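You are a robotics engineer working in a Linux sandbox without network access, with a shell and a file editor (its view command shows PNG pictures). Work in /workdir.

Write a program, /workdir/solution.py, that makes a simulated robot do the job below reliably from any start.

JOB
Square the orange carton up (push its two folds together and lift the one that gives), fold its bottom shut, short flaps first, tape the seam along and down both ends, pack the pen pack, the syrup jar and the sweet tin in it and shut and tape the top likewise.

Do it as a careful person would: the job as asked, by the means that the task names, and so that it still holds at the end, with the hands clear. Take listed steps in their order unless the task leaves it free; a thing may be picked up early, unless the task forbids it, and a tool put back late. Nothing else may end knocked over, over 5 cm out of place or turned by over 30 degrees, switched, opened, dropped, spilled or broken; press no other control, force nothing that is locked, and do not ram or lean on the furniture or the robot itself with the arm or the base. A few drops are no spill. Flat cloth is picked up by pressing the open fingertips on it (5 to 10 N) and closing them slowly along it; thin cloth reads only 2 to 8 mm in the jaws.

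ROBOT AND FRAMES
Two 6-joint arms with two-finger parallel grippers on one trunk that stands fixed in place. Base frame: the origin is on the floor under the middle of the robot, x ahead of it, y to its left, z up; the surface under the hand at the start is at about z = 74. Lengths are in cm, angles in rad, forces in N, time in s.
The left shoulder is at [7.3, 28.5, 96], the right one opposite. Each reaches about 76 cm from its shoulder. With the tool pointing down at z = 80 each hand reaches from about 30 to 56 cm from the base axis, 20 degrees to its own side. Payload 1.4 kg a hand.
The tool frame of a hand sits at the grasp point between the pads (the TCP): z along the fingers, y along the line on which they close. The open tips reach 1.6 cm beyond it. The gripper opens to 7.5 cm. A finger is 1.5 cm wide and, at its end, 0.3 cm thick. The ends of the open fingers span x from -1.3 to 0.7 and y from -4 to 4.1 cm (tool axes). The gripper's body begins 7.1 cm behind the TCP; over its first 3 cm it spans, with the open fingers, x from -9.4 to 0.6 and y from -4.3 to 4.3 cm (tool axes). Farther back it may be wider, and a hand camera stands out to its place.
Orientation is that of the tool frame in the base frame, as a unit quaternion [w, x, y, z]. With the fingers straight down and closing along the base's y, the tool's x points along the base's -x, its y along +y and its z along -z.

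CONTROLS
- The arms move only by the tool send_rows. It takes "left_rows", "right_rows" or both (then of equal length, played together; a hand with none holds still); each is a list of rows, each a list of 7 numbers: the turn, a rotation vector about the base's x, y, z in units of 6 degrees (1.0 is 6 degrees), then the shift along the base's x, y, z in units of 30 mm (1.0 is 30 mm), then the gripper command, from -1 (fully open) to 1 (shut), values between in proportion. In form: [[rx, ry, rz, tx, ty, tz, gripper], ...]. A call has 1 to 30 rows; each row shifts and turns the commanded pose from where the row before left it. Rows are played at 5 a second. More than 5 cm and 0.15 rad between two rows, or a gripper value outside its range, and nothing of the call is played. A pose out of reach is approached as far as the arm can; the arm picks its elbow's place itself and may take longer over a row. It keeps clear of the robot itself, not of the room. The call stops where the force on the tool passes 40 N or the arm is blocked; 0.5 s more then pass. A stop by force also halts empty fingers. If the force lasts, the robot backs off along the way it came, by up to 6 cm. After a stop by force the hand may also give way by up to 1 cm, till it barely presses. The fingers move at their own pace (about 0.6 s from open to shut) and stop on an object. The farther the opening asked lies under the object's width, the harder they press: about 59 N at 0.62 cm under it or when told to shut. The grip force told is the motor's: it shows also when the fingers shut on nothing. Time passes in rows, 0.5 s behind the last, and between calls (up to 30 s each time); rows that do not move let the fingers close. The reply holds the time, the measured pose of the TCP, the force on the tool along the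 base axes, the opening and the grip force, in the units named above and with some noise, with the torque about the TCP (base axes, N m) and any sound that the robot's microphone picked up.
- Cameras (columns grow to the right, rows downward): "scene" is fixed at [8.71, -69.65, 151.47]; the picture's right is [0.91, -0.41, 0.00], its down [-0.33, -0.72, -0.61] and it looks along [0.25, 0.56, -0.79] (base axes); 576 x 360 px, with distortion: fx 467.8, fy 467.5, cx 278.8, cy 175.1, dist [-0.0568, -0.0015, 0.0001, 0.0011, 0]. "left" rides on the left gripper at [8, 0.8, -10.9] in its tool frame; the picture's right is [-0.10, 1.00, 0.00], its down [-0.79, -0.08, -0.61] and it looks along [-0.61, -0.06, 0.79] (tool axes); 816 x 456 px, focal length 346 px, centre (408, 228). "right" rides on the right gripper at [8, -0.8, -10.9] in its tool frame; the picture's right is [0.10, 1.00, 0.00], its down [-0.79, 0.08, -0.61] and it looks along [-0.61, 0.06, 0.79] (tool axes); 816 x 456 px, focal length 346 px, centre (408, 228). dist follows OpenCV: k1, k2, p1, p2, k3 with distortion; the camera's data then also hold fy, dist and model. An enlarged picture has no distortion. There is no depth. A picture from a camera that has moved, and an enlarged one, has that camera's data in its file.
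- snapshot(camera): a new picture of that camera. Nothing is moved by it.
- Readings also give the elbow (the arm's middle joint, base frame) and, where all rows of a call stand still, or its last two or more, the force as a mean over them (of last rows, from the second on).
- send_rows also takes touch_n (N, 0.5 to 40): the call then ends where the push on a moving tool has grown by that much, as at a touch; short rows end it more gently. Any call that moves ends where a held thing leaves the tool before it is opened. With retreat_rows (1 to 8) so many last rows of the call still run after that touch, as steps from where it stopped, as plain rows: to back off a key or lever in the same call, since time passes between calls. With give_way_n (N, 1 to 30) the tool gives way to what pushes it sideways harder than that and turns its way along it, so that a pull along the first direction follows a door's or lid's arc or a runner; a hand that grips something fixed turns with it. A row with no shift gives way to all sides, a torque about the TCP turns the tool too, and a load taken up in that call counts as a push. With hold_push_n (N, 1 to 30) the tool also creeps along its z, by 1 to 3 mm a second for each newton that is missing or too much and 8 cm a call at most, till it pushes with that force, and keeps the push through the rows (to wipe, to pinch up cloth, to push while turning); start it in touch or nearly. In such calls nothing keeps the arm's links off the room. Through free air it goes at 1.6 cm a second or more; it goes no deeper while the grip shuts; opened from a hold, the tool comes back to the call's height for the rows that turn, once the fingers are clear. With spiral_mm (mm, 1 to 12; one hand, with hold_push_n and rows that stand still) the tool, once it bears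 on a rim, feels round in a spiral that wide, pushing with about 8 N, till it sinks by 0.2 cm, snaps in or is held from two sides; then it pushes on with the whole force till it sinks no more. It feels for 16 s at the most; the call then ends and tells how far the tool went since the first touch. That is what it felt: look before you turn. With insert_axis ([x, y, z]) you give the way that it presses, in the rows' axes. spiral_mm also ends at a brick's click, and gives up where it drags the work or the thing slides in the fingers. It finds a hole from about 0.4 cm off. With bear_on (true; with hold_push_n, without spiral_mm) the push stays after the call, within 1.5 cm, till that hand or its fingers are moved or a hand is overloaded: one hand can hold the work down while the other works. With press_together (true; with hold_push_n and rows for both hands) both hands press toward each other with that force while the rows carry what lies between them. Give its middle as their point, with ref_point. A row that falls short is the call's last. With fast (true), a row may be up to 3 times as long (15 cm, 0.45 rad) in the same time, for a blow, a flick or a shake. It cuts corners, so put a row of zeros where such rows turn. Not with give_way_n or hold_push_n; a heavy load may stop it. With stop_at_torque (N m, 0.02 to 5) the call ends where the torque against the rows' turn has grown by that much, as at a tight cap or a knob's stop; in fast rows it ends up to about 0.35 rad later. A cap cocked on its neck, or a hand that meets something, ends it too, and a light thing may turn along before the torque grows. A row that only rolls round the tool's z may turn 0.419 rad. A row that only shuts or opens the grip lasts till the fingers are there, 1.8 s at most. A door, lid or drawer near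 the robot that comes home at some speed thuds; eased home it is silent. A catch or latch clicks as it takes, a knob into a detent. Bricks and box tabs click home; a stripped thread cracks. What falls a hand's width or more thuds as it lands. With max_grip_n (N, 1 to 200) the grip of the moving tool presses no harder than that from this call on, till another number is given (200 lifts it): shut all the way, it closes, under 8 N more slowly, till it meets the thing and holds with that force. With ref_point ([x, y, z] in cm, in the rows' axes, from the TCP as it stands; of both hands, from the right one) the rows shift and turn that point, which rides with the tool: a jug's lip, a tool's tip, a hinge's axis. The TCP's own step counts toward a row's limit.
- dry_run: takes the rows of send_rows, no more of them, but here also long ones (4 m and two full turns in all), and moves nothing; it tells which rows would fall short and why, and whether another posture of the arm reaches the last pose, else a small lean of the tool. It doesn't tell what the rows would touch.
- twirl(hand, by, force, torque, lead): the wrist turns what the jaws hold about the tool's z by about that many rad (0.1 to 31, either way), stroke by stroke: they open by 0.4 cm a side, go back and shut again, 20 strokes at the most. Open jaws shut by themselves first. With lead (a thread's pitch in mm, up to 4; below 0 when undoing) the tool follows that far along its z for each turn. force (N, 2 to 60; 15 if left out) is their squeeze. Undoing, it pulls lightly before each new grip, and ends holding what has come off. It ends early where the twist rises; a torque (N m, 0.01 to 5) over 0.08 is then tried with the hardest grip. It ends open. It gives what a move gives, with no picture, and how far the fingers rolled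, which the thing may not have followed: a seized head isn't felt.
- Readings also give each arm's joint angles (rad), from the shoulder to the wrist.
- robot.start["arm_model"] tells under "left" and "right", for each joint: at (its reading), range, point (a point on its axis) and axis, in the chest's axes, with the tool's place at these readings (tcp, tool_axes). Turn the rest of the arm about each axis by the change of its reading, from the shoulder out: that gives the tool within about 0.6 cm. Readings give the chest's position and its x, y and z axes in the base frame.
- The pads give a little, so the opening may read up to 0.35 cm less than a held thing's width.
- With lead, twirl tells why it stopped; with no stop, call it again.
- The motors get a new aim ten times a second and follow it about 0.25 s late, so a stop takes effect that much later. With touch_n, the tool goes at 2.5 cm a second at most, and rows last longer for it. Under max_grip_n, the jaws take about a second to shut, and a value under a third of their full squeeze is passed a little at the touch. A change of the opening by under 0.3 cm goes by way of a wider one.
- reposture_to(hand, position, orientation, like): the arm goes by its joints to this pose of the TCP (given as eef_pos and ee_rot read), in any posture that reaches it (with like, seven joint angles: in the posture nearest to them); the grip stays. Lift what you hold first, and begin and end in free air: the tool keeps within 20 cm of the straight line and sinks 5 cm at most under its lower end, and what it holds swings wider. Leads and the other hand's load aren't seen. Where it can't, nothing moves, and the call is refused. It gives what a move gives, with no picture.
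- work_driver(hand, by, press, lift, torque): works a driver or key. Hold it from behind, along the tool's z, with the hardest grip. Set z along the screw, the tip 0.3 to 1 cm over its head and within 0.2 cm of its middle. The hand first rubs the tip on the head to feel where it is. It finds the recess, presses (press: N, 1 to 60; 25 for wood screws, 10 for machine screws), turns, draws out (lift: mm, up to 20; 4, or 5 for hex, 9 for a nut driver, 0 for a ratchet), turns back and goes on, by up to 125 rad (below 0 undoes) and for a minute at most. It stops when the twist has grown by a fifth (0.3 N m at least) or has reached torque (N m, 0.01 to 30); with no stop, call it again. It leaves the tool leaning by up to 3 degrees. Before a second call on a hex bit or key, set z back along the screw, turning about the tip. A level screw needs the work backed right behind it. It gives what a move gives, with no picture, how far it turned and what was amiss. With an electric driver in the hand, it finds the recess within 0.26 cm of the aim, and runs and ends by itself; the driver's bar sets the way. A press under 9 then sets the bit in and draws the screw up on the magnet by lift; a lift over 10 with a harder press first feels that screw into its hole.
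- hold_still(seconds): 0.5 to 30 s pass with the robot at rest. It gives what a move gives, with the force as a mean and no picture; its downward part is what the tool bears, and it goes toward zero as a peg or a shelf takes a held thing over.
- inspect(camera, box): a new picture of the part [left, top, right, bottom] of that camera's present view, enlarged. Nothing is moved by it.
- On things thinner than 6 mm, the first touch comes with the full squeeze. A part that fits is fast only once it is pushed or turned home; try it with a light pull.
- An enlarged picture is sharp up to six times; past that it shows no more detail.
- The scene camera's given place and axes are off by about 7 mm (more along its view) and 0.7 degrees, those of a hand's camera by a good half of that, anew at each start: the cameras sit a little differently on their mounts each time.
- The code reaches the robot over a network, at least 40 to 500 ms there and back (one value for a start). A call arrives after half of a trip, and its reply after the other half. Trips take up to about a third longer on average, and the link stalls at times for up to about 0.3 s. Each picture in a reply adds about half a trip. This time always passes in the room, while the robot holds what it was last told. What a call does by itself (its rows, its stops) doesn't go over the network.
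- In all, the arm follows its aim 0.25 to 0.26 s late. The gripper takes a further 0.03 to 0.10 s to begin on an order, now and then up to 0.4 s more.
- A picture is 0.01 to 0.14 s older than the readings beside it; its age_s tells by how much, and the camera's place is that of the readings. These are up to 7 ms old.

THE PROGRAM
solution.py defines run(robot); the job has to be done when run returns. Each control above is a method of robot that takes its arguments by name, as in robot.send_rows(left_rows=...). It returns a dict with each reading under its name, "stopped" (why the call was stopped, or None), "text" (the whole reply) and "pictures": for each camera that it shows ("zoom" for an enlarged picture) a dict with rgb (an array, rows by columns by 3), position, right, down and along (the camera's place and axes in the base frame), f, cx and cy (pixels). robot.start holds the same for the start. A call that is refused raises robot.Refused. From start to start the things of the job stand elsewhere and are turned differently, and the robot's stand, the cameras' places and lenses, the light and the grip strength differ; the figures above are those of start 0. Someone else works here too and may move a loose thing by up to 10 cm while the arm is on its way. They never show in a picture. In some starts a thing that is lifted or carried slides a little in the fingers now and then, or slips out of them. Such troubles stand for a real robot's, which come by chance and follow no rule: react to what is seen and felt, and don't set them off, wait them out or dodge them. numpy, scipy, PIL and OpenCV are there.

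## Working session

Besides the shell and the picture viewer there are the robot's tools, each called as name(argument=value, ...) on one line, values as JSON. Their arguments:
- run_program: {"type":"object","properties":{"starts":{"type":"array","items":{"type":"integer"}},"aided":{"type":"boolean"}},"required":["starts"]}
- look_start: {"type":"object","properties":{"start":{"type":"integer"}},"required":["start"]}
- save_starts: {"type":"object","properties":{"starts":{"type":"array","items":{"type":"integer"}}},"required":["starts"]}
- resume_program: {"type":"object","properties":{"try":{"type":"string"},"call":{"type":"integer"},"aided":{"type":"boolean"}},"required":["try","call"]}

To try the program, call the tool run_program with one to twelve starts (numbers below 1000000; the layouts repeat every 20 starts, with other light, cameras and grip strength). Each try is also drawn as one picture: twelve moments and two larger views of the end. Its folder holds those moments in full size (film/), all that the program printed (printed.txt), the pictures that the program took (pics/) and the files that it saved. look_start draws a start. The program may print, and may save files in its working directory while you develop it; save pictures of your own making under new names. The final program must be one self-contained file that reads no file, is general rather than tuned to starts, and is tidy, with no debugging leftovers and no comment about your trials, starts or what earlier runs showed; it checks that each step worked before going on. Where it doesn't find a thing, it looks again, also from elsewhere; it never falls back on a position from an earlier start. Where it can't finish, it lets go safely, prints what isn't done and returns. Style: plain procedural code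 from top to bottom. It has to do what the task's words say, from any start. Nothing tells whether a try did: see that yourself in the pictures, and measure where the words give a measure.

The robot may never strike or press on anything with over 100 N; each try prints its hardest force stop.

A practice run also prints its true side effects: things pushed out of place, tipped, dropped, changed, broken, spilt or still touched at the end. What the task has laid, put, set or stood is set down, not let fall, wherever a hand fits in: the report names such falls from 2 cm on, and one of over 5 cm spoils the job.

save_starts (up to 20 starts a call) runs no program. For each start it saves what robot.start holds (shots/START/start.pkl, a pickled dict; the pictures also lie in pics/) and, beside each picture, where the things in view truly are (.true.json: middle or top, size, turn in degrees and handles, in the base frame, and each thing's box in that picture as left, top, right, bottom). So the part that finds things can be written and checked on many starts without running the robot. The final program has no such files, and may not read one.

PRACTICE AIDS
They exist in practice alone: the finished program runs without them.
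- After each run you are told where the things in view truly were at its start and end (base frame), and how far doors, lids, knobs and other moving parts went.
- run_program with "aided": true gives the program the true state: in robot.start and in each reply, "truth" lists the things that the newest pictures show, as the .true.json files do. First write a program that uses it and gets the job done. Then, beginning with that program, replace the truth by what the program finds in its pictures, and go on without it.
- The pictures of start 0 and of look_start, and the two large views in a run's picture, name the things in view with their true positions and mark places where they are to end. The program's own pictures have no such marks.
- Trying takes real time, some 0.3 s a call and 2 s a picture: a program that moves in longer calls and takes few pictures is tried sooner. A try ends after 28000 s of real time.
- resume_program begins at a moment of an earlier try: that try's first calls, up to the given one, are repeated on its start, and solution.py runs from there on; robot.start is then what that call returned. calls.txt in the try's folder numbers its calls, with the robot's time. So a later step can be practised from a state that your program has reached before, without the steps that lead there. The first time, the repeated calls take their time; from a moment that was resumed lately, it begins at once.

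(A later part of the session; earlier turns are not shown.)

View /workdir/v/a.png

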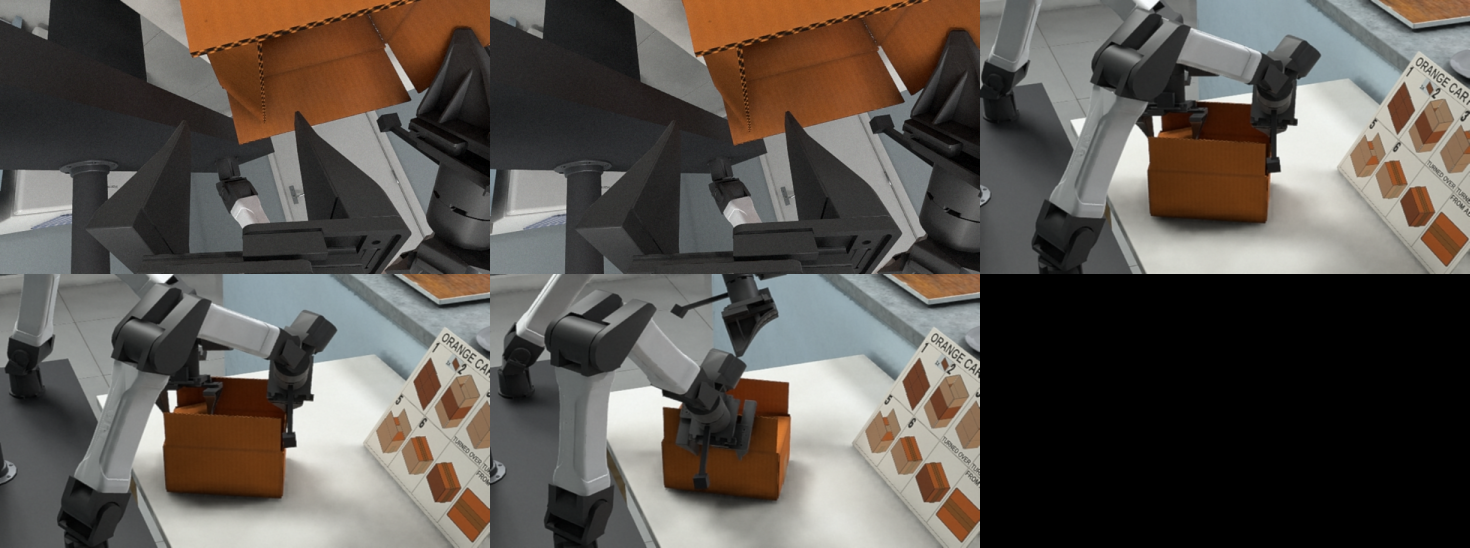

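```bash
cd /workdir && wc -l src/*.py && cat src/3_job.py
```

```text
  427 src/1_arm.py
  406 src/2_see.py
  850 src/3_job.py
 1683 total
# ---------------------------------------------------------------- picking things up

def outline(name, place, yaw):
    """Balls that cover a loose thing lying at a place."""
    if name == GUN:
        balls = [(x, 0, 0, 2) for x in (-8, -4, 0)] + [(*GUN_ROLL, 6), (16, -2, 0, 3), (*GUN_ROLLER, 3)]
        return placed(np.array(balls, float), gun_frame(place, yaw, keels[GUN]))
    length, width, height = size_of(name, keels[name])
    balls = [(x * (length - width) / 2, 0, height - 2, width / 2 + 0.3) for x in (-1, 0, 1)]
    return placed(np.array(balls), (place + Z * TABLE, turn(Z, yaw)))


def neighbours(name):
    return np.vstack([NO_BALLS] + [outline(other, *things[other]) for other in things if other != name])


def grip_pose(name, place, yaw, lean, roll=0):
    """The pose that grips a thing on the table across the heading yaw, leant forwards by lean and sideways by roll."""
    axes = turn(heading(yaw), roll) @ slant(yaw, lean, yaw)
    if name == GUN:
        return gun_frame(place, yaw, 0)[0], axes
    height = max(size_of(name, keels[name])[2] - 1.4, 1.3) + 1.2 * abs(sin(roll))
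    return place + Z * (TABLE + height) - axes[:, 2] * 1.0, axes


def plate_gap(balls):
    """How far the balls are from the plate on which the arms stand."""
    return box_gaps(balls, vec(0, 0, 82), vec(15, 45, 10)).min()


def grip_merit(hand, name, pose):
    """Above 0 if the hand can come down to this pose and clears the table, the robot and the other things; more is better, up to 1."""
    reach = min(leeway(hand, pose), leeway(hand, shifted(pose, Z * 7))) * 6
    if reach < 0:
        return reach - 3
    balls = hand_balls(pose, OPEN)
    body = balls[(balls[:, :3] - pose[0]) @ pose[1][:, 2] < -7]
    return min(1, reach, ball_gaps(balls, neighbours(name)).min() + 0.3, 2 * plate_gap(balls) - 4.6, (body[:, 2] - body[:, 3]).min() - TABLE,
               1 if carton["posture"] == "flat" else (carton_gaps(balls).min() - 1) / 3)


def grip_yaws(hand, name, place, yaw):
    """The headings across which a thing can be gripped."""
    if name in (GUN, "pen pack") or keels[name] == 90:
        return [yaw, yaw + 180]
    return bearing(place - shoulder(hand)) + vec(*sorted(range(-100, 101, 10), key=abs))


def best_grip(hand, name, place, yaw, lean, roll=0):
    """The merit and the heading of the best grip at this lean."""
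    merits = [(grip_merit(hand, name, grip_pose(name, place, way, lean, roll)), way) for way in grip_yaws(hand, name, place, yaw)]
    return max(merits, key=lambda pair: pair[0])


def take(hand, name, choose):
    """Grips a thing where it is seen from close by; choose(place, yaw) gives the pose that grips it."""
    for _ in range(5):
        pose = choose(*things[name])
        # The camera sees both ends of the pen pack only from a little behind it.
        behind = np.clip(plate_gap(hand_balls(pose, OPEN)) - 4, 0, 2.5) * (name == "pen pack")
        travel({hand: shifted(pose, pose[1][:, 0] * (behind, behind, 0) + Z * 6.5)}, gaps={hand: OPEN})
        (place, yaw), keel = things[name], keels[name]
        if not look_closely(hand, name):
            find(name)
        elif keels[name] == keel and np.linalg.norm(things[name][0] - place) < 1.2 and abs(wrap(things[name][1] - yaw, 180)) < 12:
            break
    else:
        raise Trouble(f"the {name} is not where it was seen")
    swivel = turn(Z, wrap(things[name][1] - yaw, 180))
    pose = things[name][0] + swivel @ (pose[0] - place), swivel @ pose[1]
    move({hand: shifted(pose, Z * 3.5)}, {hand: shifted(pose, Z * 1.5)}, pace=1.5)
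    lag = np.clip(state["pose"][hand][0] - measured(hand)[0], -0.6, 0.6)
    move({hand: shifted(pose, lag)}, pace=1)
    set_fingers(hand, 0, 200 if name == GUN else 30)
    print("grip", name, opening(hand))
    if not 1.7 < opening(hand) < (2.8 if name == GUN and not keels[GUN] else 6):
        raise Trouble(f"the fingers missed the {name}")
    if name == GUN:
        state.setdefault("gun home", things[GUN])
    balls, state["origin"] = outline(name, *things[name]), (name, pose)
    state["load"][hand] = np.c_[(balls[:, :3] - pose[0]) @ pose[1], balls[:, 3]]
    return pose


def let_go(hand, gap=OPEN):
    set_fingers(hand, gap)
    state["load"][hand] = NO_BALLS


def carrying(hand, name, pose):
    """A step to a pose that allows for the weight of the gun, if that is what the hand holds."""
    if name != GUN:
        return {hand: pose}
    return {hand: loaded(hand, pose, (Z * GUN_WEIGHT, placed(state["load"][hand], pose)[2:5, :3].mean(axis=0)))}


def set_down(hand, name, pose):
    """Lowers a held thing onto the table, lets it go and lifts the hand; a finger that is under the thing is drawn out first."""
    move(carrying(hand, name, shifted(pose, Z)), {hand: shifted(pose, Z * -0.5)}, pace=1)
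    gap, back = (6, pose[1][:, 2] * -6) if abs(pose[1][2, 1]) > 0.5 else (OPEN, 0)
    let_go(hand, gap)
    move({hand: shifted(pose, back)}, {hand: shifted(pose, back + Z * 7)})


def bring(hand, name, pose):
    travel(carrying(hand, name, shifted(pose, Z * 6)))
    set_down(hand, name, pose)


def keeled_grips(here, there, axes):
    """The poses that grip a gun that has keeled over, behind its side plate, and set it down so that it tips a quarter turn nearer to flat."""
    frames = gun_frame(*here, keels[GUN]), gun_frame(*there, {90: 25, 180: 102}[keels[GUN]])
    return [(position - turned[:, 0] * 1.8, turned @ frames[0][1].T @ axes) for position, turned in frames]


def shift_grip(hand, name, place, yaw, goal):
    """The merit of the best way to move a thing to goal, and the poses in which it is picked up and set down."""
    best = (-99, None, None)
    for roll, lean in itertools.product((0, 6, -6, 12, -12), sorted(range(-42, 50, 7), key=abs)):
        ease = 1 - abs(lean) / 150 - abs(roll) / 20
        if ease <= best[0]:
            continue
        if name == GUN:
            ways = [(yaw + flip, goal[1] + flip) for flip in (0, 180)]
        else:
            ways = [(best_grip(hand, name, place, yaw, lean, roll)[1], best_grip(hand, name, *goal, lean)[1])]
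        for here, there in ways:
            poses = grip_pose(name, place, here, lean, roll), grip_pose(name, goal[0], there, lean)
            if name == GUN and keels[GUN]:
                poses = keeled_grips((place, yaw), goal, poses[0][1])
            merit = min(grip_merit(hand, name, pose) for pose in poses)
            best = max(best, (min(merit, merit * ease), *poses), key=lambda choice: choice[0])
    return best


def shift(hand, name, goal):
    """Picks a thing up and sets it down at goal, a (place, yaw)."""
    poses = []

    def choose(place, yaw):
        poses[:] = shift_grip(hand, name, place, yaw, goal)[1:]
        return poses[0]

    pose = take(hand, name, choose)
    move(carrying(hand, name, pose), carrying(hand, name, shifted(pose, Z * 6)))
    bring(hand, name, poses[1])
    things[name] = goal


def drag(touches, start, end, height):
    """Slides a flat thing over the table under the fingertips, from one (place, yaw) to another.

    touches gives for each hand how far to the left of the thing's middle it presses, and its axes.
    """
    def point(share, offset):
        place, yaw = (a + (b - a) * share for a, b in zip(start, end))
        return place + heading(yaw + 90) * offset + Z * (TABLE + height)

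    def step(share, rise, press, pull=0):
        return {hand: pushing(hand, point(share, offset) + Z * rise, axes, unit(point(1, offset) - point(0, offset) + Y * 1e-3) * pull - Z * press)[hand]
                for hand, (offset, axes) in touches.items()}

    travel(step(0, 5, 0), gaps=dict.fromkeys(touches, 1.5))
    move(step(0, 0, 0), step(0, 0, 5), pace=1)
    move(*[step(share, 0, 5, 2.5) for share in np.linspace(0, 1, 9)], step(1, 0, 3), step(1, 0, 0), step(1, 5, 0), pace=1.2)


# ---------------------------------------------------------------- making room

# For each good: how far the hand leans when it packs it, and where it goes along and across the carton.
PACKING = {"sweet tin": (40, 6.6, 3.6), "pen pack": (8.5, 1.5, -3.8), "syrup jar": (6, 0.8, 3.4)}


def work_gap(balls):
    return box_gaps(balls, WORK_PLACE + Z * TABLE, BULK["upright"], turn(Z, WORK_SEAM)).min()


def packing_grip(name, place, yaw):
    """The merit and the pose of the best grip for packing a good, with the carton standing at the work place."""
    poses = [grip_pose(name, place, way, PACKING[name][0]) for way in grip_yaws("left", name, place, yaw)]
    return max(((min(grip_merit("left", name, pose), work_gap(hand_balls(pose, OPEN)) / 2 - 1), pose) for pose in poses), key=lambda pair: pair[0])


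def parking_merit(name, place, yaw):
    """Above 0 if a good that lies here is clear of the work and of the others, and can be picked up for packing."""
    balls = outline(name, place, yaw)
    room = min(work_gap(balls) - 3.5,
               box_gaps(balls, vec(37, -10, TABLE), vec(17, 18, 9)).min() - 3,
               box_gaps(balls, vec(39, 10, TABLE), vec(6, 4, 9)).min() - 1,
               ball_gaps(balls, neighbours(name)).min() - 0.5)
    return min(room / 2, packing_grip(name, place, yaw)[0])


def parking_place(name):
    """The best free (place, yaw) on the left of the work, and its merit."""
    limit = max([20.5] + [things[good][0][1] for good in GOODS])
    yaws = (0, -30, -60) if name == "pen pack" else (0,)
    goals = [(vec(x, y, 0), yaw) for x in np.arange(27.5 + GOODS[name][0] / 2, 59, 2) for y in np.arange(limit, 12, -2) for yaw in yaws]
    merits = [parking_merit(name, *goal) - 0.005 * abs(goal[0][0] - 31 - PACKING[name][0] * 1.1) for goal in goals]
    return goals[np.argmax(merits)], max(merits)


def pull_closer(name, goal):
    """Drags a good that cannot be gripped where it lies some way towards where it can."""
    place, yaw = things[name]

    def merit(shift):
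        room = min(ball_gaps(outline(name, place + shift * share, yaw), neighbours(name)).min() for share in (0.5, 1))
        return min(shift_grip("left", name, place + shift, yaw, goal)[0], 0.5) + 2 * min(room, 0) - np.linalg.norm(shift) / 100

    end = place + max((heading(way) * distance for way in range(0, 181, 30) for distance in (7, 13)), key=merit)
    way = bearing(place - shoulder("left"))
    axes = max((slant(way, lean, way) for lean in range(10, 51, 10)), key=lambda axes: min(leeway("left", tip_at(place + Z * TABLE, axes)), 0.3))
    drag({"left": (0, axes)}, (place, yaw), (end, yaw), size_of(name, keels[name])[2])
    find(*GOODS)


def park_next_good():
    """Moves one of the goods that are in the way: the one for which that is easiest."""
    choices = []
    for name in GOODS:
        if parking_merit(name, *things[name]) < 0:
            goal, merit = parking_place(name)
            choices.append((min(merit, shift_grip("left", name, *things[name], goal)[0], 0.3), name, goal))
    _, name, goal = max(choices, key=lambda choice: choice[0])
    if shift_grip("left", name, *things[name], goal)[0] < -1.5:
        pull_closer(name, goal)
    else:
        shift("left", name, goal)


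def goods_parked():
    return all(parking_merit(name, *things[name]) >= 0 for name in GOODS)


def flat_in_place():
    return np.linalg.norm(carton["centre"] - FLAT_PLACE) < 2.5 and abs(carton["seam"]) < 7


def place_flat():
    """Slides the flat carton towards its place: with both hands, which can also turn it, once it is in reach of both."""
    start = (carton["centre"], carton["seam"])
    touches = {"left": (11, slant(-60, 30, 0)), "right": (-11, slant(60, 20, 0))}
    poses = {hand: tip_at(spot(0, across, TABLE), axes) for hand, (across, axes) in touches.items()}
    if all(leeway(hand, pose) > 0.2 and plate_gap(hand_balls(pose, 0)) > 4 for hand, pose in poses.items()):
        drag(touches, start, (FLAT_PLACE, 0), 1.2)
    else:
        drag({"right": (0, slant(30, np.clip(start[0][0] - 33, -8, 10), 0))}, start, (FLAT_PLACE, carton["seam"]), 1.2)
    locate_carton()


# ---------------------------------------------------------------- squaring and turning the carton

def tool(way, lean, yaw):
    """slant() with its headings given from the carton's seam."""
    return slant(carton["seam"] + way, lean, carton["seam"] + yaw)


def square_up(notch):
    """Pushes the left fold against the right hand, lifts it as it gives, and bends the walls over so that they spring back square.

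    The right fold sits between two fingertips that are notch apart.
    """
    across, table = heading(carton["seam"] + 90), dict.fromkeys(HANDS, TABLE)

    def stop(force, rise=0, slide=0, lean=40):
        weight = 3 + 0.4 * force if rise == 0 else 0
        return pushing("right", spot(0, slide - 19.25, table["right"] + rise), tool(90, lean, 0), across * 0.6 * force - Z * weight)

    def poke(out, height, force=0, weight=0):
        return pushing("left", spot(0, 18 + out, height), tool(-90, 40, 0), across * -force - Z * weight)

    def span():
        return np.linalg.norm(fingertip("left") - fingertip("right"))

    travel({**stop(0, 4), **poke(2, TABLE + 4)}, gaps={"left": 0, "right": notch})
    move({**stop(0, 1), **poke(2, TABLE + 1)}, {**stop(0, -1.7), **poke(2, TABLE - 1.7)}, pace=1)
    table = {hand: fingertip(hand)[2] + 0.1 for hand in HANDS}
    height = table["left"] + 0.2
    for out in (2, 1.5, 1, 0.5, 0):
        move({**stop(0), **poke(out, height)}, pace=1)
        height += 0.8 * (table["left"] + 0.08 - fingertip("left")[2])
    move({**stop(0), **poke(-0.9, height)}, {**stop(2), **poke(-1.1, height, 2)}, pace=0.5)
    # The folds give only if they are pushed at the height of their hinges, which is where a fingertip that rests on the table meets them.
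    out = (fingertip("left") - carton["centre"]) @ across - 18
    for back in (0, 0.4, 0.8, 1.2):
        move({**stop(0), **poke(out + back, table["left"], 0, 5)}, pace=0.5)
        print("down", back, fingertip("left")[2] - table["left"], span())
        if fingertip("left")[2] < table["left"] + 0.08:
            break
    out = (fingertip("left") - carton["centre"]) @ across - 18
    move(*[{**stop(force), **poke(out, table["left"], force, weight)} for force, weight in ((3, 2), (6, 1))], pace=0.5)
    hinge, width = (fingertip("left") - carton["centre"]) @ across - 21, span()
    print("pushed", fingertip("left")[2] - table["left"], span())
    if width < 35.5:
        raise Trouble("a fingertip rode over the carton's fold")

    def fold(angle, force, slide=0, radius=21):
        point = spot(0, slide + hinge + radius * cos(angle), TABLE + 0.6 + radius * sin(angle))
        return pushing("left", point, tool(-90 + angle / 8, 40 + angle / 20, 0), unit(spot(0, slide - 19, TABLE) - point) * force)

    for most in (16, 21):
        move(*[{**stop(force), **fold(angle, force)} for angle, force in ((4, 7), (4, 12), (5, most), (10, most), (20, 14), (30, 10))], pace=0.6)
        print("lifted", most, width - span(), fingertip("left")[2] - table["left"])
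< truncated lines 310-490 >
...ed(hand, 10.6 * cos(WALLS[wall][0]))
        state["offset"] = along, (np.clip(across, -1.2, 1.2) + 0.6) * (wall == "far")
    if wall == "far":
        set_fingers(hand, 0)
    fold_flap(wall)
    if wall in SHORT_FLAPS:
        crease(wall)
        move(*[steadying(wall, twist=twist) for twist in (5, -5, 0)], pace=1)
        set_fingers(helper, OPEN)
    move(steadying(wall, away=1))
    locate_carton()


# ---------------------------------------------------------------- taping

# Where the gun is laid so that the right hand can grip it either way round.
GUN_STAND = (vec(35, -50, 0), 50)
# Where the hand has room to lie on its side.
GUN_RIGHTING = [(vec(41, -50, 0), yaw) for yaw in (-100, -165)]
GUN_GRIP = turn(Y, -15) @ down(180)
# The gun is swung between lying and hanging by way of this pose, with its nose low over the table.
GUN_RAISED = (vec(46, -36, 98), turn(Z, 150) @ turn(Y, 55) @ GUN_GRIP)


def taping_grip(place, yaw):
    return gun_frame(place, yaw, 0)[0], turn(Z, yaw) @ GUN_GRIP


def roller(along, rise, tilt, push=0, press=0, across=0):
    """A step that holds the gun's roller over the seam, its handle tilted towards the robot; it pushes along the seam and presses down."""
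    axes = turn(Z, carton["seam"]) @ turn(Y, -tilt) @ np.column_stack([-Z, X, -Y])
    point = spot(*state["trim"] + (along, across, RIM[carton["posture"]] + 0.45 + rise))
    grip = point - axes @ state["roller"]
    force = heading(carton["seam"]) * push - Z * press
    return {"right": loaded("right", (grip, axes @ GUN_GRIP), (Z * GUN_WEIGHT, grip + axes @ GUN_MASS), (force, point))}


def roller_now():
    """Where the readings put the roller: along the seam, across it and over the carton's top."""
    position, axes = measured("right")
    return (position + axes @ GUN_GRIP.T @ state["roller"] - spot(0, 0, RIM[carton["posture"]] + 0.45)) @ turn(Z, carton["seam"])


def roll(along, rise, tilt, push=0, press=0):
    """Moves the roller and trims the steps that follow back over the seam. Returns how far it is from where it was sent."""
    move(roller(along, rise, tilt, push, press), pace=0.7 if push or press else 1.2)
    miss = roller_now() - (along, 0, rise)
    state["trim"][1] = np.clip(state["trim"][1] - 0.6 * miss[1] * (abs(miss[1]) < 1.6), -2.5, 2.5)
    return miss


def bear_on(along, rise, tilt, push=0, press=0):
    """Brings the roller to bear on a wall or on the top, and trims the steps that follow to where it meets it."""
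    roll(along, rise, tilt)
    axis = 2 if press else 0
    for _ in range(2):
        state["trim"][axis] = np.clip(roll(along, rise, tilt, push, press)[axis], -2.5, 2.5)


def start_strip():
    """Sticks the end of the tape low on the far wall, feeling sideways until it is heard to rip off the roll, and rolls it up the wall."""
    roll(13.5, 0.8, 8)
    across, rise = roller_seen(aligned(look("left"))) - roller_now()[1:]
    print("roller", -across, rise, DEV["share"])
    state["heard"] = ""
    move(roller(14.5, 0, 8))
    for aside in (0, 0.8, -0.8, 1.6, -1.6, 0):
        state["roller"] = GUN_ROLLER - (rise, 0, across + aside)
        roll(14, -5.3, 8)
        bear_on(11.7, -5.3, 8, -6.5 - abs(aside))
        if "rip" in state["heard"]:
            break
    for rise in (-3, -0.7):
        roll(11.7, rise, 8, -6.5)
    print("far wall", aside, state["heard"].count("rip"), state["trim"])
    move(roller(11.7, -0.7, 8, -1), roller(11.9, 2.9, 8), roller(9.2, 2.9, 8), pace=1)


def end_strip():
    """Rolls on until the roller drops over the near edge, then down the near wall, and draws the gun away so that it cuts the tape."""
    for along in np.arange(-7, -15, -1):
        if roll(along, 0.8, 48, 0, 5.5)[2] < state["trim"][2] - 1:
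            break
    print("top end", along, state["heard"].count("rip"), state["trim"])
    state["trim"][1] = 0
    move(roller(along, -2, 48), pace=1)
    state["trim"][0] = np.clip(roller_now()[0] + 12.2, -1.5, 1.5)
    bear_on(-11.2, -1.5, 48, 6)
    for rise in (-4, -7):
        roll(-11.2, rise, 48, 6)
    print("near end", state["heard"].count("rip"), state["trim"], state["heard"].count("snap"))
    move(roller(-11.2, -7, 48), roller(-14.5, -6, 35), roller(-17, -5, 15), roller(-17, 8, 12))


def hold_long_flaps():
    top = RIM[carton["posture"]]
    profile = ((7, 0, 7.5), (5, 0, 7.5), (4, 2, 7.5), (3.5, 5, 6.8), (3, 8, 6.2), (2, 10, 5.5), (1, 12, 5), (0.3, 14, 5), (0.3, 18, 5))
    travel({"left": tip_at(spot(-5, 0, top + 9.5), tool(0, 36, 0))}, gaps={"left": OPEN})
    middle = spot(-5, 3.75 * (sin(carton["right"]) - sin(carton["left"])) + sighted("left", -5)[1], top)
    move(*[pushing("left", middle + Z * rise, tool(0, 30, 0), Z * -force) for rise, force, _ in profile],
         gaps={"left": [gap for _, _, gap in profile]})
    if abs(fingertip("left")[2] - top - 0.4) > 1.2:
        raise Trouble("the long flaps do not lie flat")


def tape():
    """Holds the long flaps shut and rolls one strip up the far wall, along the seam and down the near wall."""
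    top = RIM[carton["posture"]] + 0.45
    pose = take("right", GUN, taping_grip)
    state.update(roller=GUN_ROLLER, trim=np.zeros(3))
    hold_long_flaps()
    swing = [carrying("right", GUN, via) for via in (pose, shifted(pose, Z * 4), GUN_RAISED)]
    move(*swing, roller(15, 4, 8, across=-16), roller(14, 4, 8))
    start_strip()
    bear_on(9.2, 0.8, 8, press=6)
    roll(6, 0.8, 8, press=6)
    move(*[{"left": tip_at(spot(along, across, top + rise), tool(0, 30, 0))} for along, across, rise in ((-5, 0, 0), (-5.5, 1, 2), (-7, 8, 2.5))])
    move(*[pushing("left", spot(1, across, top + rise), tool(-60, 50, 15), Z * -force) for across, rise, force in ((8, 3, 0), (5.7, 1.5, 0), (5.7, 0, 0), (5.7, 0, 24))],
         gaps={"left": 0})
    for along, tilt in ((2.5, 9), (-1, 11), (-5, 15)):
        roll(along, 0.8, tilt, -0.5, 6)
    move(roller(-5, 0.8, 15, 0, 2), roller(-5, 1, 48, 0, 1), pace=1.5)
    bear_on(-5, 0.8, 48, press=5.5)
    end_strip()
    move({"left": tip_at(spot(1, 5.7, top), tool(-60, 50, 15))}, {"left": tip_at(spot(1, 11, top + 4), tool(-60, 50, 15))})
    move(roller(9, 7, 8, across=-18), *swing[:0:-1])
    set_down("right", GUN, pose)
    check_seam()


def check_seam():
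    """Notes whether the flaps lie shut, with tape along the seam and down both end walls."""
    carton.update(left=90, right=90)
    views = locate_carton()
    settle(FAR_WATCH)
    views.append(aligned(look("right")))
    top = np.any([tape_shows(view, [(along, 0) for along in range(-9, 10, 2)]) for view in views[:2]], axis=0)
    ends = [tape_shows(view, [(along, -depth) for depth in (1.5, 3, 4.5)]) for view, along in ((views[0], -10.9), (views[2], 10.9))]
    print("yellower", *DEV.pop("yellower"))
    state["taped"] = top.all() and np.all(ends) and min(carton["left"], carton["right"]) > 60


# ---------------------------------------------------------------- packing

def inside(name, rise, along, lean, across=0):
    """A step that holds a good so far over the carton's floor."""
    pose = grip_pose(name, spot(along, across, 0), carton["seam"], lean, 2 * across)
    return {"left": shifted(pose, Z * (0.7 + rise))}


def pack(name):
    lean, along, across = PACKING[name]
    goal = spot(along, across, 0), carton["seam"]
    beneath = sum(size_of(good, keels[good])[2] for good in GOODS if ball_gaps(outline(name, *goal), outline(good, *things[good])).min() < -1)
    pose = take("left", name, lambda place, yaw: packing_grip(name, place, yaw)[1])
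    move({"left": shifted(pose, Z * 7)})
    # The hand with its camera is nearly as long as the carton: the good goes in first, then the hand moves forward to let the camera in.
    way_in = [inside(name, *at) for at in ((22, along / 2 + 1, 28), (14.5, along / 2 + 1, 16 + lean / 3), (13.5, along + 0.5, 12 + lean / 2),
                                           (10.5, along + 0.7, lean), (6, along, lean), (3.5, along, lean, across))]
    travel(way_in[0])
    move(*way_in[1:], pace=1.5)
    # The camera may catch on the near wall and the wrist may come to rest on the far flap, so the hand feels its way down.
    for ahead, tilt, allowed in ((0, 0, 1.1), (0.9, 0, 1.1), (0.7, 5, 1.5 + beneath), (-0.5, 4, 2.1 + beneath)):
        with suppress(Trouble):
            move(inside(name, -1.5, along + ahead, lean + tilt, across), pace=0.8)
        height = measured("left")[0][2] - inside(name, 0, along, lean, across)["left"][0][2]
        print("floor", height, beneath)
        if height < allowed:
            break
    else:
        raise Trouble(f"the {name} did not get down to the carton's floor")
    let_go("left", size_of(name, keels[name])[1] + 1)
    things[name] = goal
    move(*way_in[::-1], gaps={"left": [state["gap"]["left"]] * 3 + [OPEN] * 3})


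def in_carton(name):
    return np.all(np.abs((things[name][0] - carton["centre"]) @ turn(Z, carton["seam"])) < BULK["upright"])


def seen_inside(name):
    """Whether a good is seen in the carton from one of three places over it."""
    for along, across, lean in ((-2, 0, 11), (0, 2, 18), (-5, -2, 8)):
        settle({"left": tip_at(spot(along, across, TABLE + 21), tool(0, lean, 0))})
        if look_closely("left", name) and in_carton(name):
            return True
    return False


# ---------------------------------------------------------------- the job

def back_off():
    """Draws the hands up and away from whatever they touch, and puts what they hold back where it was taken."""
    for hand in HANDS:
        if len(state["load"][hand]):
            fallen.add(state["origin"][0])
        if opening(hand) < 1.7 or not len(state["load"][hand]):
            let_go(hand, np.clip(opening(hand), 3, OPEN))
        position, axes = measured(hand)
        steps = [{hand: (position, axes)}]
        for rise in range(1, 29, 3):
            pose = eased(hand, (position + Z * rise - axes[:, 2] * 1.5, axes))
            if leeway(hand, pose) < 0 or clearances(arm_balls(hand, joints_for(hand, steps[-1][hand])), NO_BALLS)[[0, 4]].min() > 2:
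                break
            steps.append({hand: pose})
        with suppress(Trouble):
            move(*steps)
    for hand in HANDS:
        if len(state["load"][hand]):
            bring(hand, *state["origin"])


def attempt(what, step, done, review, tries=5):
    """Repeats a step until done() holds; after trouble the hands back off and review() finds things anew."""
    troubled = False
    for _ in range(tries):
        try:
            if troubled:
                back_off()
                review()
                troubled = False
            if not done():
                step()
            if done():
                return
        except Trouble as trouble:
            print(f"Trouble while trying to {what}: {trouble}.")
            troubled = True
    raise Defeat(f"several tries to {what} failed")


def put_in_place():
    attempt("stand the carton at the work place", lambda: carry(carton["posture"]), in_place, locate_carton)


def make_room():
    attempt("move the goods aside", park_next_good, goods_parked, lambda: find(*GOODS), tries=9)


def erect():
    def square():
        attempt("slide the flat carton into place", place_flat, flat_in_place, locate_carton, tries=5)
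        square_up(next(notches))

    notches = itertools.cycle((0.65, 0.45, 0.8))
    locate_carton()
    attempt("square the carton up", square, lambda: carton["posture"] == "tube", lambda: locate_carton("flat", "tube"), tries=9)


def turn_to(posture):
    before = carton["posture"]
    attempt("turn the carton", lambda: carry(posture), lambda: carton["posture"] == posture, lambda: locate_carton(before, posture))


def open_flaps():
    return [wall for wall in FOLDING if carton[wall] < (80 if wall in SHORT_FLAPS else 36)]


def fold_flaps():
    def step():
        put_in_place()
        shut_flap(open_flaps()[0])

    attempt("fold the flaps", step, lambda: not open_flaps(), locate_carton, tries=20)


def find_gun():
    """Finds the gun and, if it has keeled over, lays it flat."""
    def step():
        shift("right", GUN, max(GUN_RIGHTING, key=lambda goal: shift_grip("right", GUN, *things[GUN], goal)[0]))
        review()

    def review():
        things.pop(GUN, None)
        find(GUN)

    review()
    attempt("lay the tape gun flat", step, lambda: keels[GUN] == 0, review)


def gun_at(place, yaw):
    return np.linalg.norm(things[GUN][0] - place) < 2.5 and abs(wrap(things[GUN][1] - yaw)) < 10


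def lay_gun(goal):
    def step():
        direct = shift_grip("right", GUN, *things[GUN], goal)[0] > 0
        shift("right", GUN, goal if direct else GUN_STAND)
        look_closely("right", GUN)

    if GUN not in things:
        find_gun()
    attempt("move the tape gun", step, lambda: gun_at(*goal), find_gun)


def tape_seam():
    def step():
        lay_gun(GUN_STAND)
        put_in_place()
        tape()

    def review():
        things.pop(GUN, None)
        check_seam()

    state["taped"] = False
    attempt("tape the seam", step, lambda: state["taped"], review, tries=7)


def pack_goods():
    def step():
        if parking_merit(name, *things[name]) < -0.5:
            shift("left", name, parking_place(name)[0])
        put_in_place()
        pack(name)
        review()

    def review():
        locate_carton()
        if not seen_inside(name):
            find(name)

    for name in PACKING:
        attempt(f"pack the {name}", step, lambda: in_carton(name), review)


def survey():
    locate_carton()
    find(*GOODS, GUN)


STAGES = (("find the things", survey),
          ("move the goods aside", make_room),
          ("square the carton up", erect),
          ("stand it bottom up", lambda: turn_to("inverted")),
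          ("fold its bottom shut", fold_flaps),
          ("tape its bottom", tape_seam),
          ("lay the tape gun aside", lambda: lay_gun(GUN_STAND)),
          ("tip it on end", lambda: turn_to("on end")),
          ("stand it upright", lambda: turn_to("upright")),
          ("pack the goods", pack_goods),
          ("fold its top shut", fold_flaps),
          ("tape its top", tape_seam),
          ("put the tape gun back", lambda: lay_gun(state["gun home"])))



def begin(robot):
    state.update(robot=robot, reply=robot.start, heard="", sightings=0, skew=0, adrift=set(), gap=dict.fromkeys(HANDS, OPEN),
                 load=dict.fromkeys(HANDS, NO_BALLS), brightest=dict.fromkeys(HANDS, 0))
    state["pose"] = {hand: measured(hand) for hand in HANDS}
    carton.update(dict.fromkeys(WALLS, 0), posture="flat", centre=FLAT_PLACE, seam=0, shear=0)


def run(robot):
    begin(robot)
    for k, (_, stage) in enumerate(STAGES):
        try:
            stage()
        except (Trouble, Defeat) as reason:
            print(f"Stopped because {reason}. Not done: {', '.join(what for what, _ in STAGES[k:])}.")
            with suppress(Trouble):
                back_off()
            break
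    with suppress(Trouble):
        settle(WATCH)
```

```bash
cd /workdir && sed -n 305,500p src/3_job.py
```

```text
        if span() < width - 0.7:
            break
    else:
        move(*[{**stop(force), **fold(angle, force)} for angle, force in ((10, 6), (0, 3), (0, 0))], pace=0.6)
        raise Trouble("the folds did not give")
    if span() < 33.5:
        raise Trouble("the fold slipped off the fingertips")
    move(*[{**stop(force), **fold(angle, force)} for angle, force in ((45, 8), (60, 6), (75, 4))], {**stop(2, 2.2), **fold(75, 3)}, pace=0.8)
    move({**stop(3, 2.2, 14, 50), **fold(75, 3, 14)}, {**stop(3, 2.2, 13.6, 55), **fold(90, 4, 14)}, {**stop(2, 2.2, 13, 55), **fold(110, 4, 14)}, pace=1)
    move(stop(0, 5, 6, 50), stop(0, 12, 0, 45))
    move(*[fold(angle, 3, 14) for angle in [122] + [137] * 15 + [125, 110, 95]], fold(80, 0, 14), fold(70, 0, 14, 24), pace=1)
    carton.update(posture="tube", centre=spot(0, hinge + 9, 0), shear=0)
    locate_carton("flat", "tube")


def clamp(middle, seam, shear, roll, spread, force):
    """A step that presses the long walls between the edges of the pads: the open right hand steers, the shut left hand turns along."""
    across, aim = heading(seam + 90), max(seam, -15)
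    reach = heading(seam + 90 - shear) * 7.6 + across * spread
    axes = {"left": turn(heading(aim + 90), 0.4 * roll - 27) @ slant(aim - 90, 58, aim - 90),
            "right": turn(Z, state["skew"]) @ turn(across, roll) @ slant(seam + 90, 58, seam + 90)}
    return {hand: loaded(hand, (middle + reach * side - axes[hand] @ vec(-0.5, 0, TIP), axes[hand]), (unit(reach) * -side * force, middle + reach * side))
            for hand, side in SIDE.items()}


def carry(posture):
    """Lifts the carton between both hands and stands it square at the work place, with a quarter turn if its posture is to change."""
    half = {"tube": 10.85, "inverted": 13.1, "on end": 10.85, "upright": 9.5}
    turning = posture != carton["posture"]
    before = 9.5 if posture == "on end" else half[carton["posture"]]
    start, seam, shear = carton["centre"], carton["seam"], carton["shear"] * (not turning)

    def hold(share, rise, spread=0, force=6):
        angle = 90 * share * turning
        middle = start + (WORK_PLACE - start) * share + Z * (TABLE + rise + before * cos(angle) + half[posture] * sin(angle))
        return clamp(middle, seam + (WORK_SEAM - seam) * share, shear * (1 - share), angle - 32 * turning, spread, force)

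    travel(hold(0, 0, 4.3, 0), gaps={"left": 0, "right": 6.5})
    move(hold(0, 0, 0.3, 0), hold(0, 0), pace=1)
    print("clamp", np.linalg.norm(fingertip("left") - fingertip("right")))
    if abs(np.linalg.norm(fingertip("left") - fingertip("right")) - 15.5) > 1.7:
        raise Trouble("the hands did not close on the carton")
    move(*[hold(share, 2.5) for share in np.linspace(0, 1, 11 if turning else 5)], pace=1.2)
    print("held", np.linalg.norm(fingertip("left") - fingertip("right")))
    move(hold(1, -0.4), hold(1, -0.4, 0.3, 0), hold(1, 0, 4.3, 0), pace=0.8)
    candidates = {carton["posture"], posture}
    carton.update(posture=posture, centre=WORK_PLACE, seam=WORK_SEAM, shear=0)
    if turning and posture == "upright":
        carton.update(dict.fromkeys(WALLS, 0))
    locate_carton(*candidates)
    if not turning:
        state["skew"] = np.clip(state["skew"] + 0.7 * (WORK_SEAM - carton["seam"]), -8, 8)


def in_place():
    off = carton["centre"] - WORK_PLACE
    return np.linalg.norm(off) < 2.5 and off[0] > -1.7 and abs(carton["seam"] - WORK_SEAM) < 8 and abs(carton["shear"] - 1) < 7


# ---------------------------------------------------------------- folding the flaps

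# For each flap: the hand that folds it, and that hand's attitudes, as tool() takes them, while the flap stands and once it lies.
FOLDING = {"near": ("left", vec(-50, 24, -90), vec(-45, 29, -90)), "far": ("right", vec(82, 50, 78), vec(88, 29, 88)),
           "left": ("left", vec(-55, 48, 10), vec(-55, 48, 10)), "right": ("right", vec(90, 42, 90), vec(90, 42, 90))}
# For each flap: where the other hand steadies the carton meanwhile (along, across, over the rim), from where it comes, and its attitude.
STEADYING = {"near": (vec(10.6, 0, 4.6), vec(0, 0, 5.5), (90, 48, 90)), "far": (vec(-6, 8.4, 4.5), vec(0, 0, 5.5), (-15, 32, 0)),
             "left": (vec(0, -8.2, -1.8), vec(0, -3.5, 0), (90, 42, 90)), "right": (vec(0, 8.2, -1.8), vec(0, 3.5, 0), (-55, 48, 10))}
SHORT_FLAPS = ("near", "far")


def flap_point(wall, angle, radius):
    """A point on the middle line of a flap that is folded in by an angle, and the way in which it folds on."""
    way, distance, drop = WALLS[wall]
    out = heading(carton["seam"] + way)
    hinge = spot(*state["offset"], RIM[carton["posture"]] + drop) + out * distance
    return hinge + (Z * cos(angle) - out * sin(angle)) * radius, -out * cos(angle) - Z * sin(angle)


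def on_flap(wall, angle, radius, force=0):
    """A step that puts the fingers on the outside of a flap. Fingers that lean along the far flap meet its edge beside their tips."""
    hand, standing, lying = FOLDING[wall]
    point, inward = flap_point(wall, angle, radius)
    share = np.clip(angle / 50, 0, 1)
    aside = heading(carton["seam"] + 90) * (2.5 - 2 * share) * (wall == "far")
    axes = tool(*standing + (lying - standing) * share)
    return {hand: loaded(hand, tip_at(point + aside + axes[:, 1] * OPEN / 2 * (wall == "near"), axes), (inward * force, point))}


def steadying(wall, push=0, twist=0, away=0):
    """A step in which the other hand bears the push on a flap: it grips a standing flap, or leans on the wall opposite."""
    hand = other(FOLDING[wall][0])
    place, approach, attitude = STEADYING[wall]
    point = spot(*place + approach * away + Z * RIM[carton["posture"]])
    hinge, inward = flap_point(wall, 0, 0)
    return {hand: loaded(hand, tip_at(point, turn(Z, twist) @ tool(*attitude)), (inward * -push, hinge if wall in SHORT_FLAPS else point))}


def fold_flap(wall):
    """Folds a flap flat, from where it springs half way back. The push follows the flap, and grows only while the flap lags.

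    A short flap binds between the long ones unless the carton is square, so the carton is worked to and fro when it does.
    """
    hand = FOLDING[wall][0]
    hinge, inward = flap_point(wall, 0, 0)
    move(on_flap(wall, -35, 6.3), {**steadying(wall), **on_flap(wall, -8, 5)})
    angle, radius, force, twist = -8, 5, 1, 0
    squaring = np.clip(carton["shear"], -6, 6) * (wall == "near")
    for _ in range(26):
        try:
            move({**steadying(wall, min(force * cos(angle + 11), 8), squaring + twist), **on_flap(wall, angle + 11, radius, force)}, pace=1)
        except Trouble:
            if angle < 55:
                raise
        tip = fingertip(hand) - hinge - inward * OPEN / 2 * (wall == "near")
        gain = bearing((tip[2], tip @ inward)) - angle
        angle, radius = angle + gain, np.clip(radius + 0.6 * (5 - np.hypot(tip[2], tip @ inward)), 3.5, 6.2)
        force = np.clip(force + 0.22 * (9.5 - gain), 0, 10 if wall in SHORT_FLAPS else 16)
        twist = -np.copysign(min(abs(twist) + 3, 9), twist) if wall in SHORT_FLAPS and gain < 4 and (angle > 30 or force > 7) else twist / 2
        DEV.setdefault("fold", []).append(f"{angle:.0f}/{force:.0f}" + "t" * int(abs(twist) > 2))
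        if angle > 82:
            break
    print("folded", *DEV.pop("fold"))
    if wall not in SHORT_FLAPS and angle > 70:
        move(*[{**steadying(wall), **on_flap(wall, 92, 5.3, max(force - 2, 8))}] * 15)
    move({**steadying(wall), **on_flap(wall, angle / 2, 5.5)}, on_flap(wall, angle / 2 - 22, 6), on_flap(wall, angle / 2 - 22, 10.5))
    if angle < 75:
        # The far flap folds only if the near one lies flat and braces the carton.
        carton["near"] *= wall != "far"
        raise Trouble(f"the {wall} flap stuck")
    carton[wall] = 48


def crease(wall):
    """Pinches a short flap against the inside of its wall, so that it springs back no farther than flat."""
    hand = FOLDING[wall][0]
    end, side = (1 if wall == "far" else -1), SIDE[hand]
    across = heading(carton["seam"] + 90)

    def inner_finger(inward, rise, force=0, gap=OPEN):
        lean = 1.6 * max(rise - 1, 0)
        axes = turn(across, -10 if wall == "far" else 3 - lean) @ tool(-90 * side, 22 + lean, -90 * side)
        point = flap_point(wall, 90, inward)[0] + across * 1.4 * side + Z * rise
        return {hand: loaded(hand, tip_at(point + axes[:, 1] * side * end * gap / 2, axes), (Z * -force, point))}

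    travel(inner_finger(3.5, 9.5), gaps={hand: OPEN})
    along, _, view = sighted(hand, 10.6 * end)
    state["offset"] = along, flap_edge(view, end)
    move(*[inner_finger(*at) for at in ((3.5, 5.5), (3.8, 3.3, 1), (4.5, 1.8, 4), (4.7, 0, 5), (4.4, -2, 5), (4, -3.2, 5))], pace=1)
    depth = flap_point(wall, 0, 0)[0][2] - fingertip(hand)[2]
    if depth < 1.2:
        raise Trouble(f"the fingers did not get down behind the {wall} flap")
    gaps = list(np.linspace(OPEN, 0.6, 12)) + [0.6] * 4
    try:
        move(*[inner_finger(min(gap - 0.3, 4), -3.2, 3, gap) for gap in gaps], gaps={hand: gaps}, max_grip_n=25)
    except Trouble as trouble:
        if "left the tool" not in str(trouble):
            raise
        move(*[inner_finger(0.3, -3.2, 3, 0.6)] * 6, gaps={hand: 0.6})
    pinched, squeeze = opening(hand), state["reply"][hand + "_gripper_force"]
    print("pinched", depth, pinched, squeeze)
    if pinched > 1.9:
        call("hold_still", seconds=10)
    gaps = np.linspace(1, OPEN, 7)
    move(*[inner_finger(min(gap - 0.3, 3.8), -2.7, 1, gap) for gap in gaps], gaps={hand: gaps}, max_grip_n=200)
    move(inner_finger(4.5, 0), inner_finger(4.5, 3), inner_finger(4, 9.5))
    if not (0.5 if squeeze > 3 else 0.8) < pinched < 3:
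        raise Trouble(f"the fingers did not pinch the {wall} flap")
    carton[wall] = 90


def shut_flap(wall):
    hand = FOLDING[wall][0]
    helper = other(hand)
    state["offset"] = 0, 0
    travel({**steadying(wall, away=1), **on_flap(wall, -19, 11)}, gaps={hand: OPEN * (wall != "left"), helper: OPEN * (wall != "right")})
    if wall in SHORT_FLAPS:
        move(steadying(wall))
        set_fingers(helper, 0, 45)
        if not 0.12 < opening(helper) < 0.6:
            raise Trouble("the steadying hand missed its flap")
        along, across, _ = sighted(hand, 10.6 * cos(WALLS[wall][0]))
        state["offset"] = along, (np.clip(across, -1.2, 1.2) + 0.6) * (wall == "far")
    if wall == "far":
        set_fingers(hand, 0)
    fold_flap(wall)
    if wall in SHORT_FLAPS:
        crease(wall)
        move(*[steadying(wall, twist=twist) for twist in (5, -5, 0)], pace=1)
        set_fingers(helper, OPEN)
    move(steadying(wall, away=1))
    locate_carton()


# ---------------------------------------------------------------- taping

# Where the gun is laid so that the right hand can grip it either way round.
```

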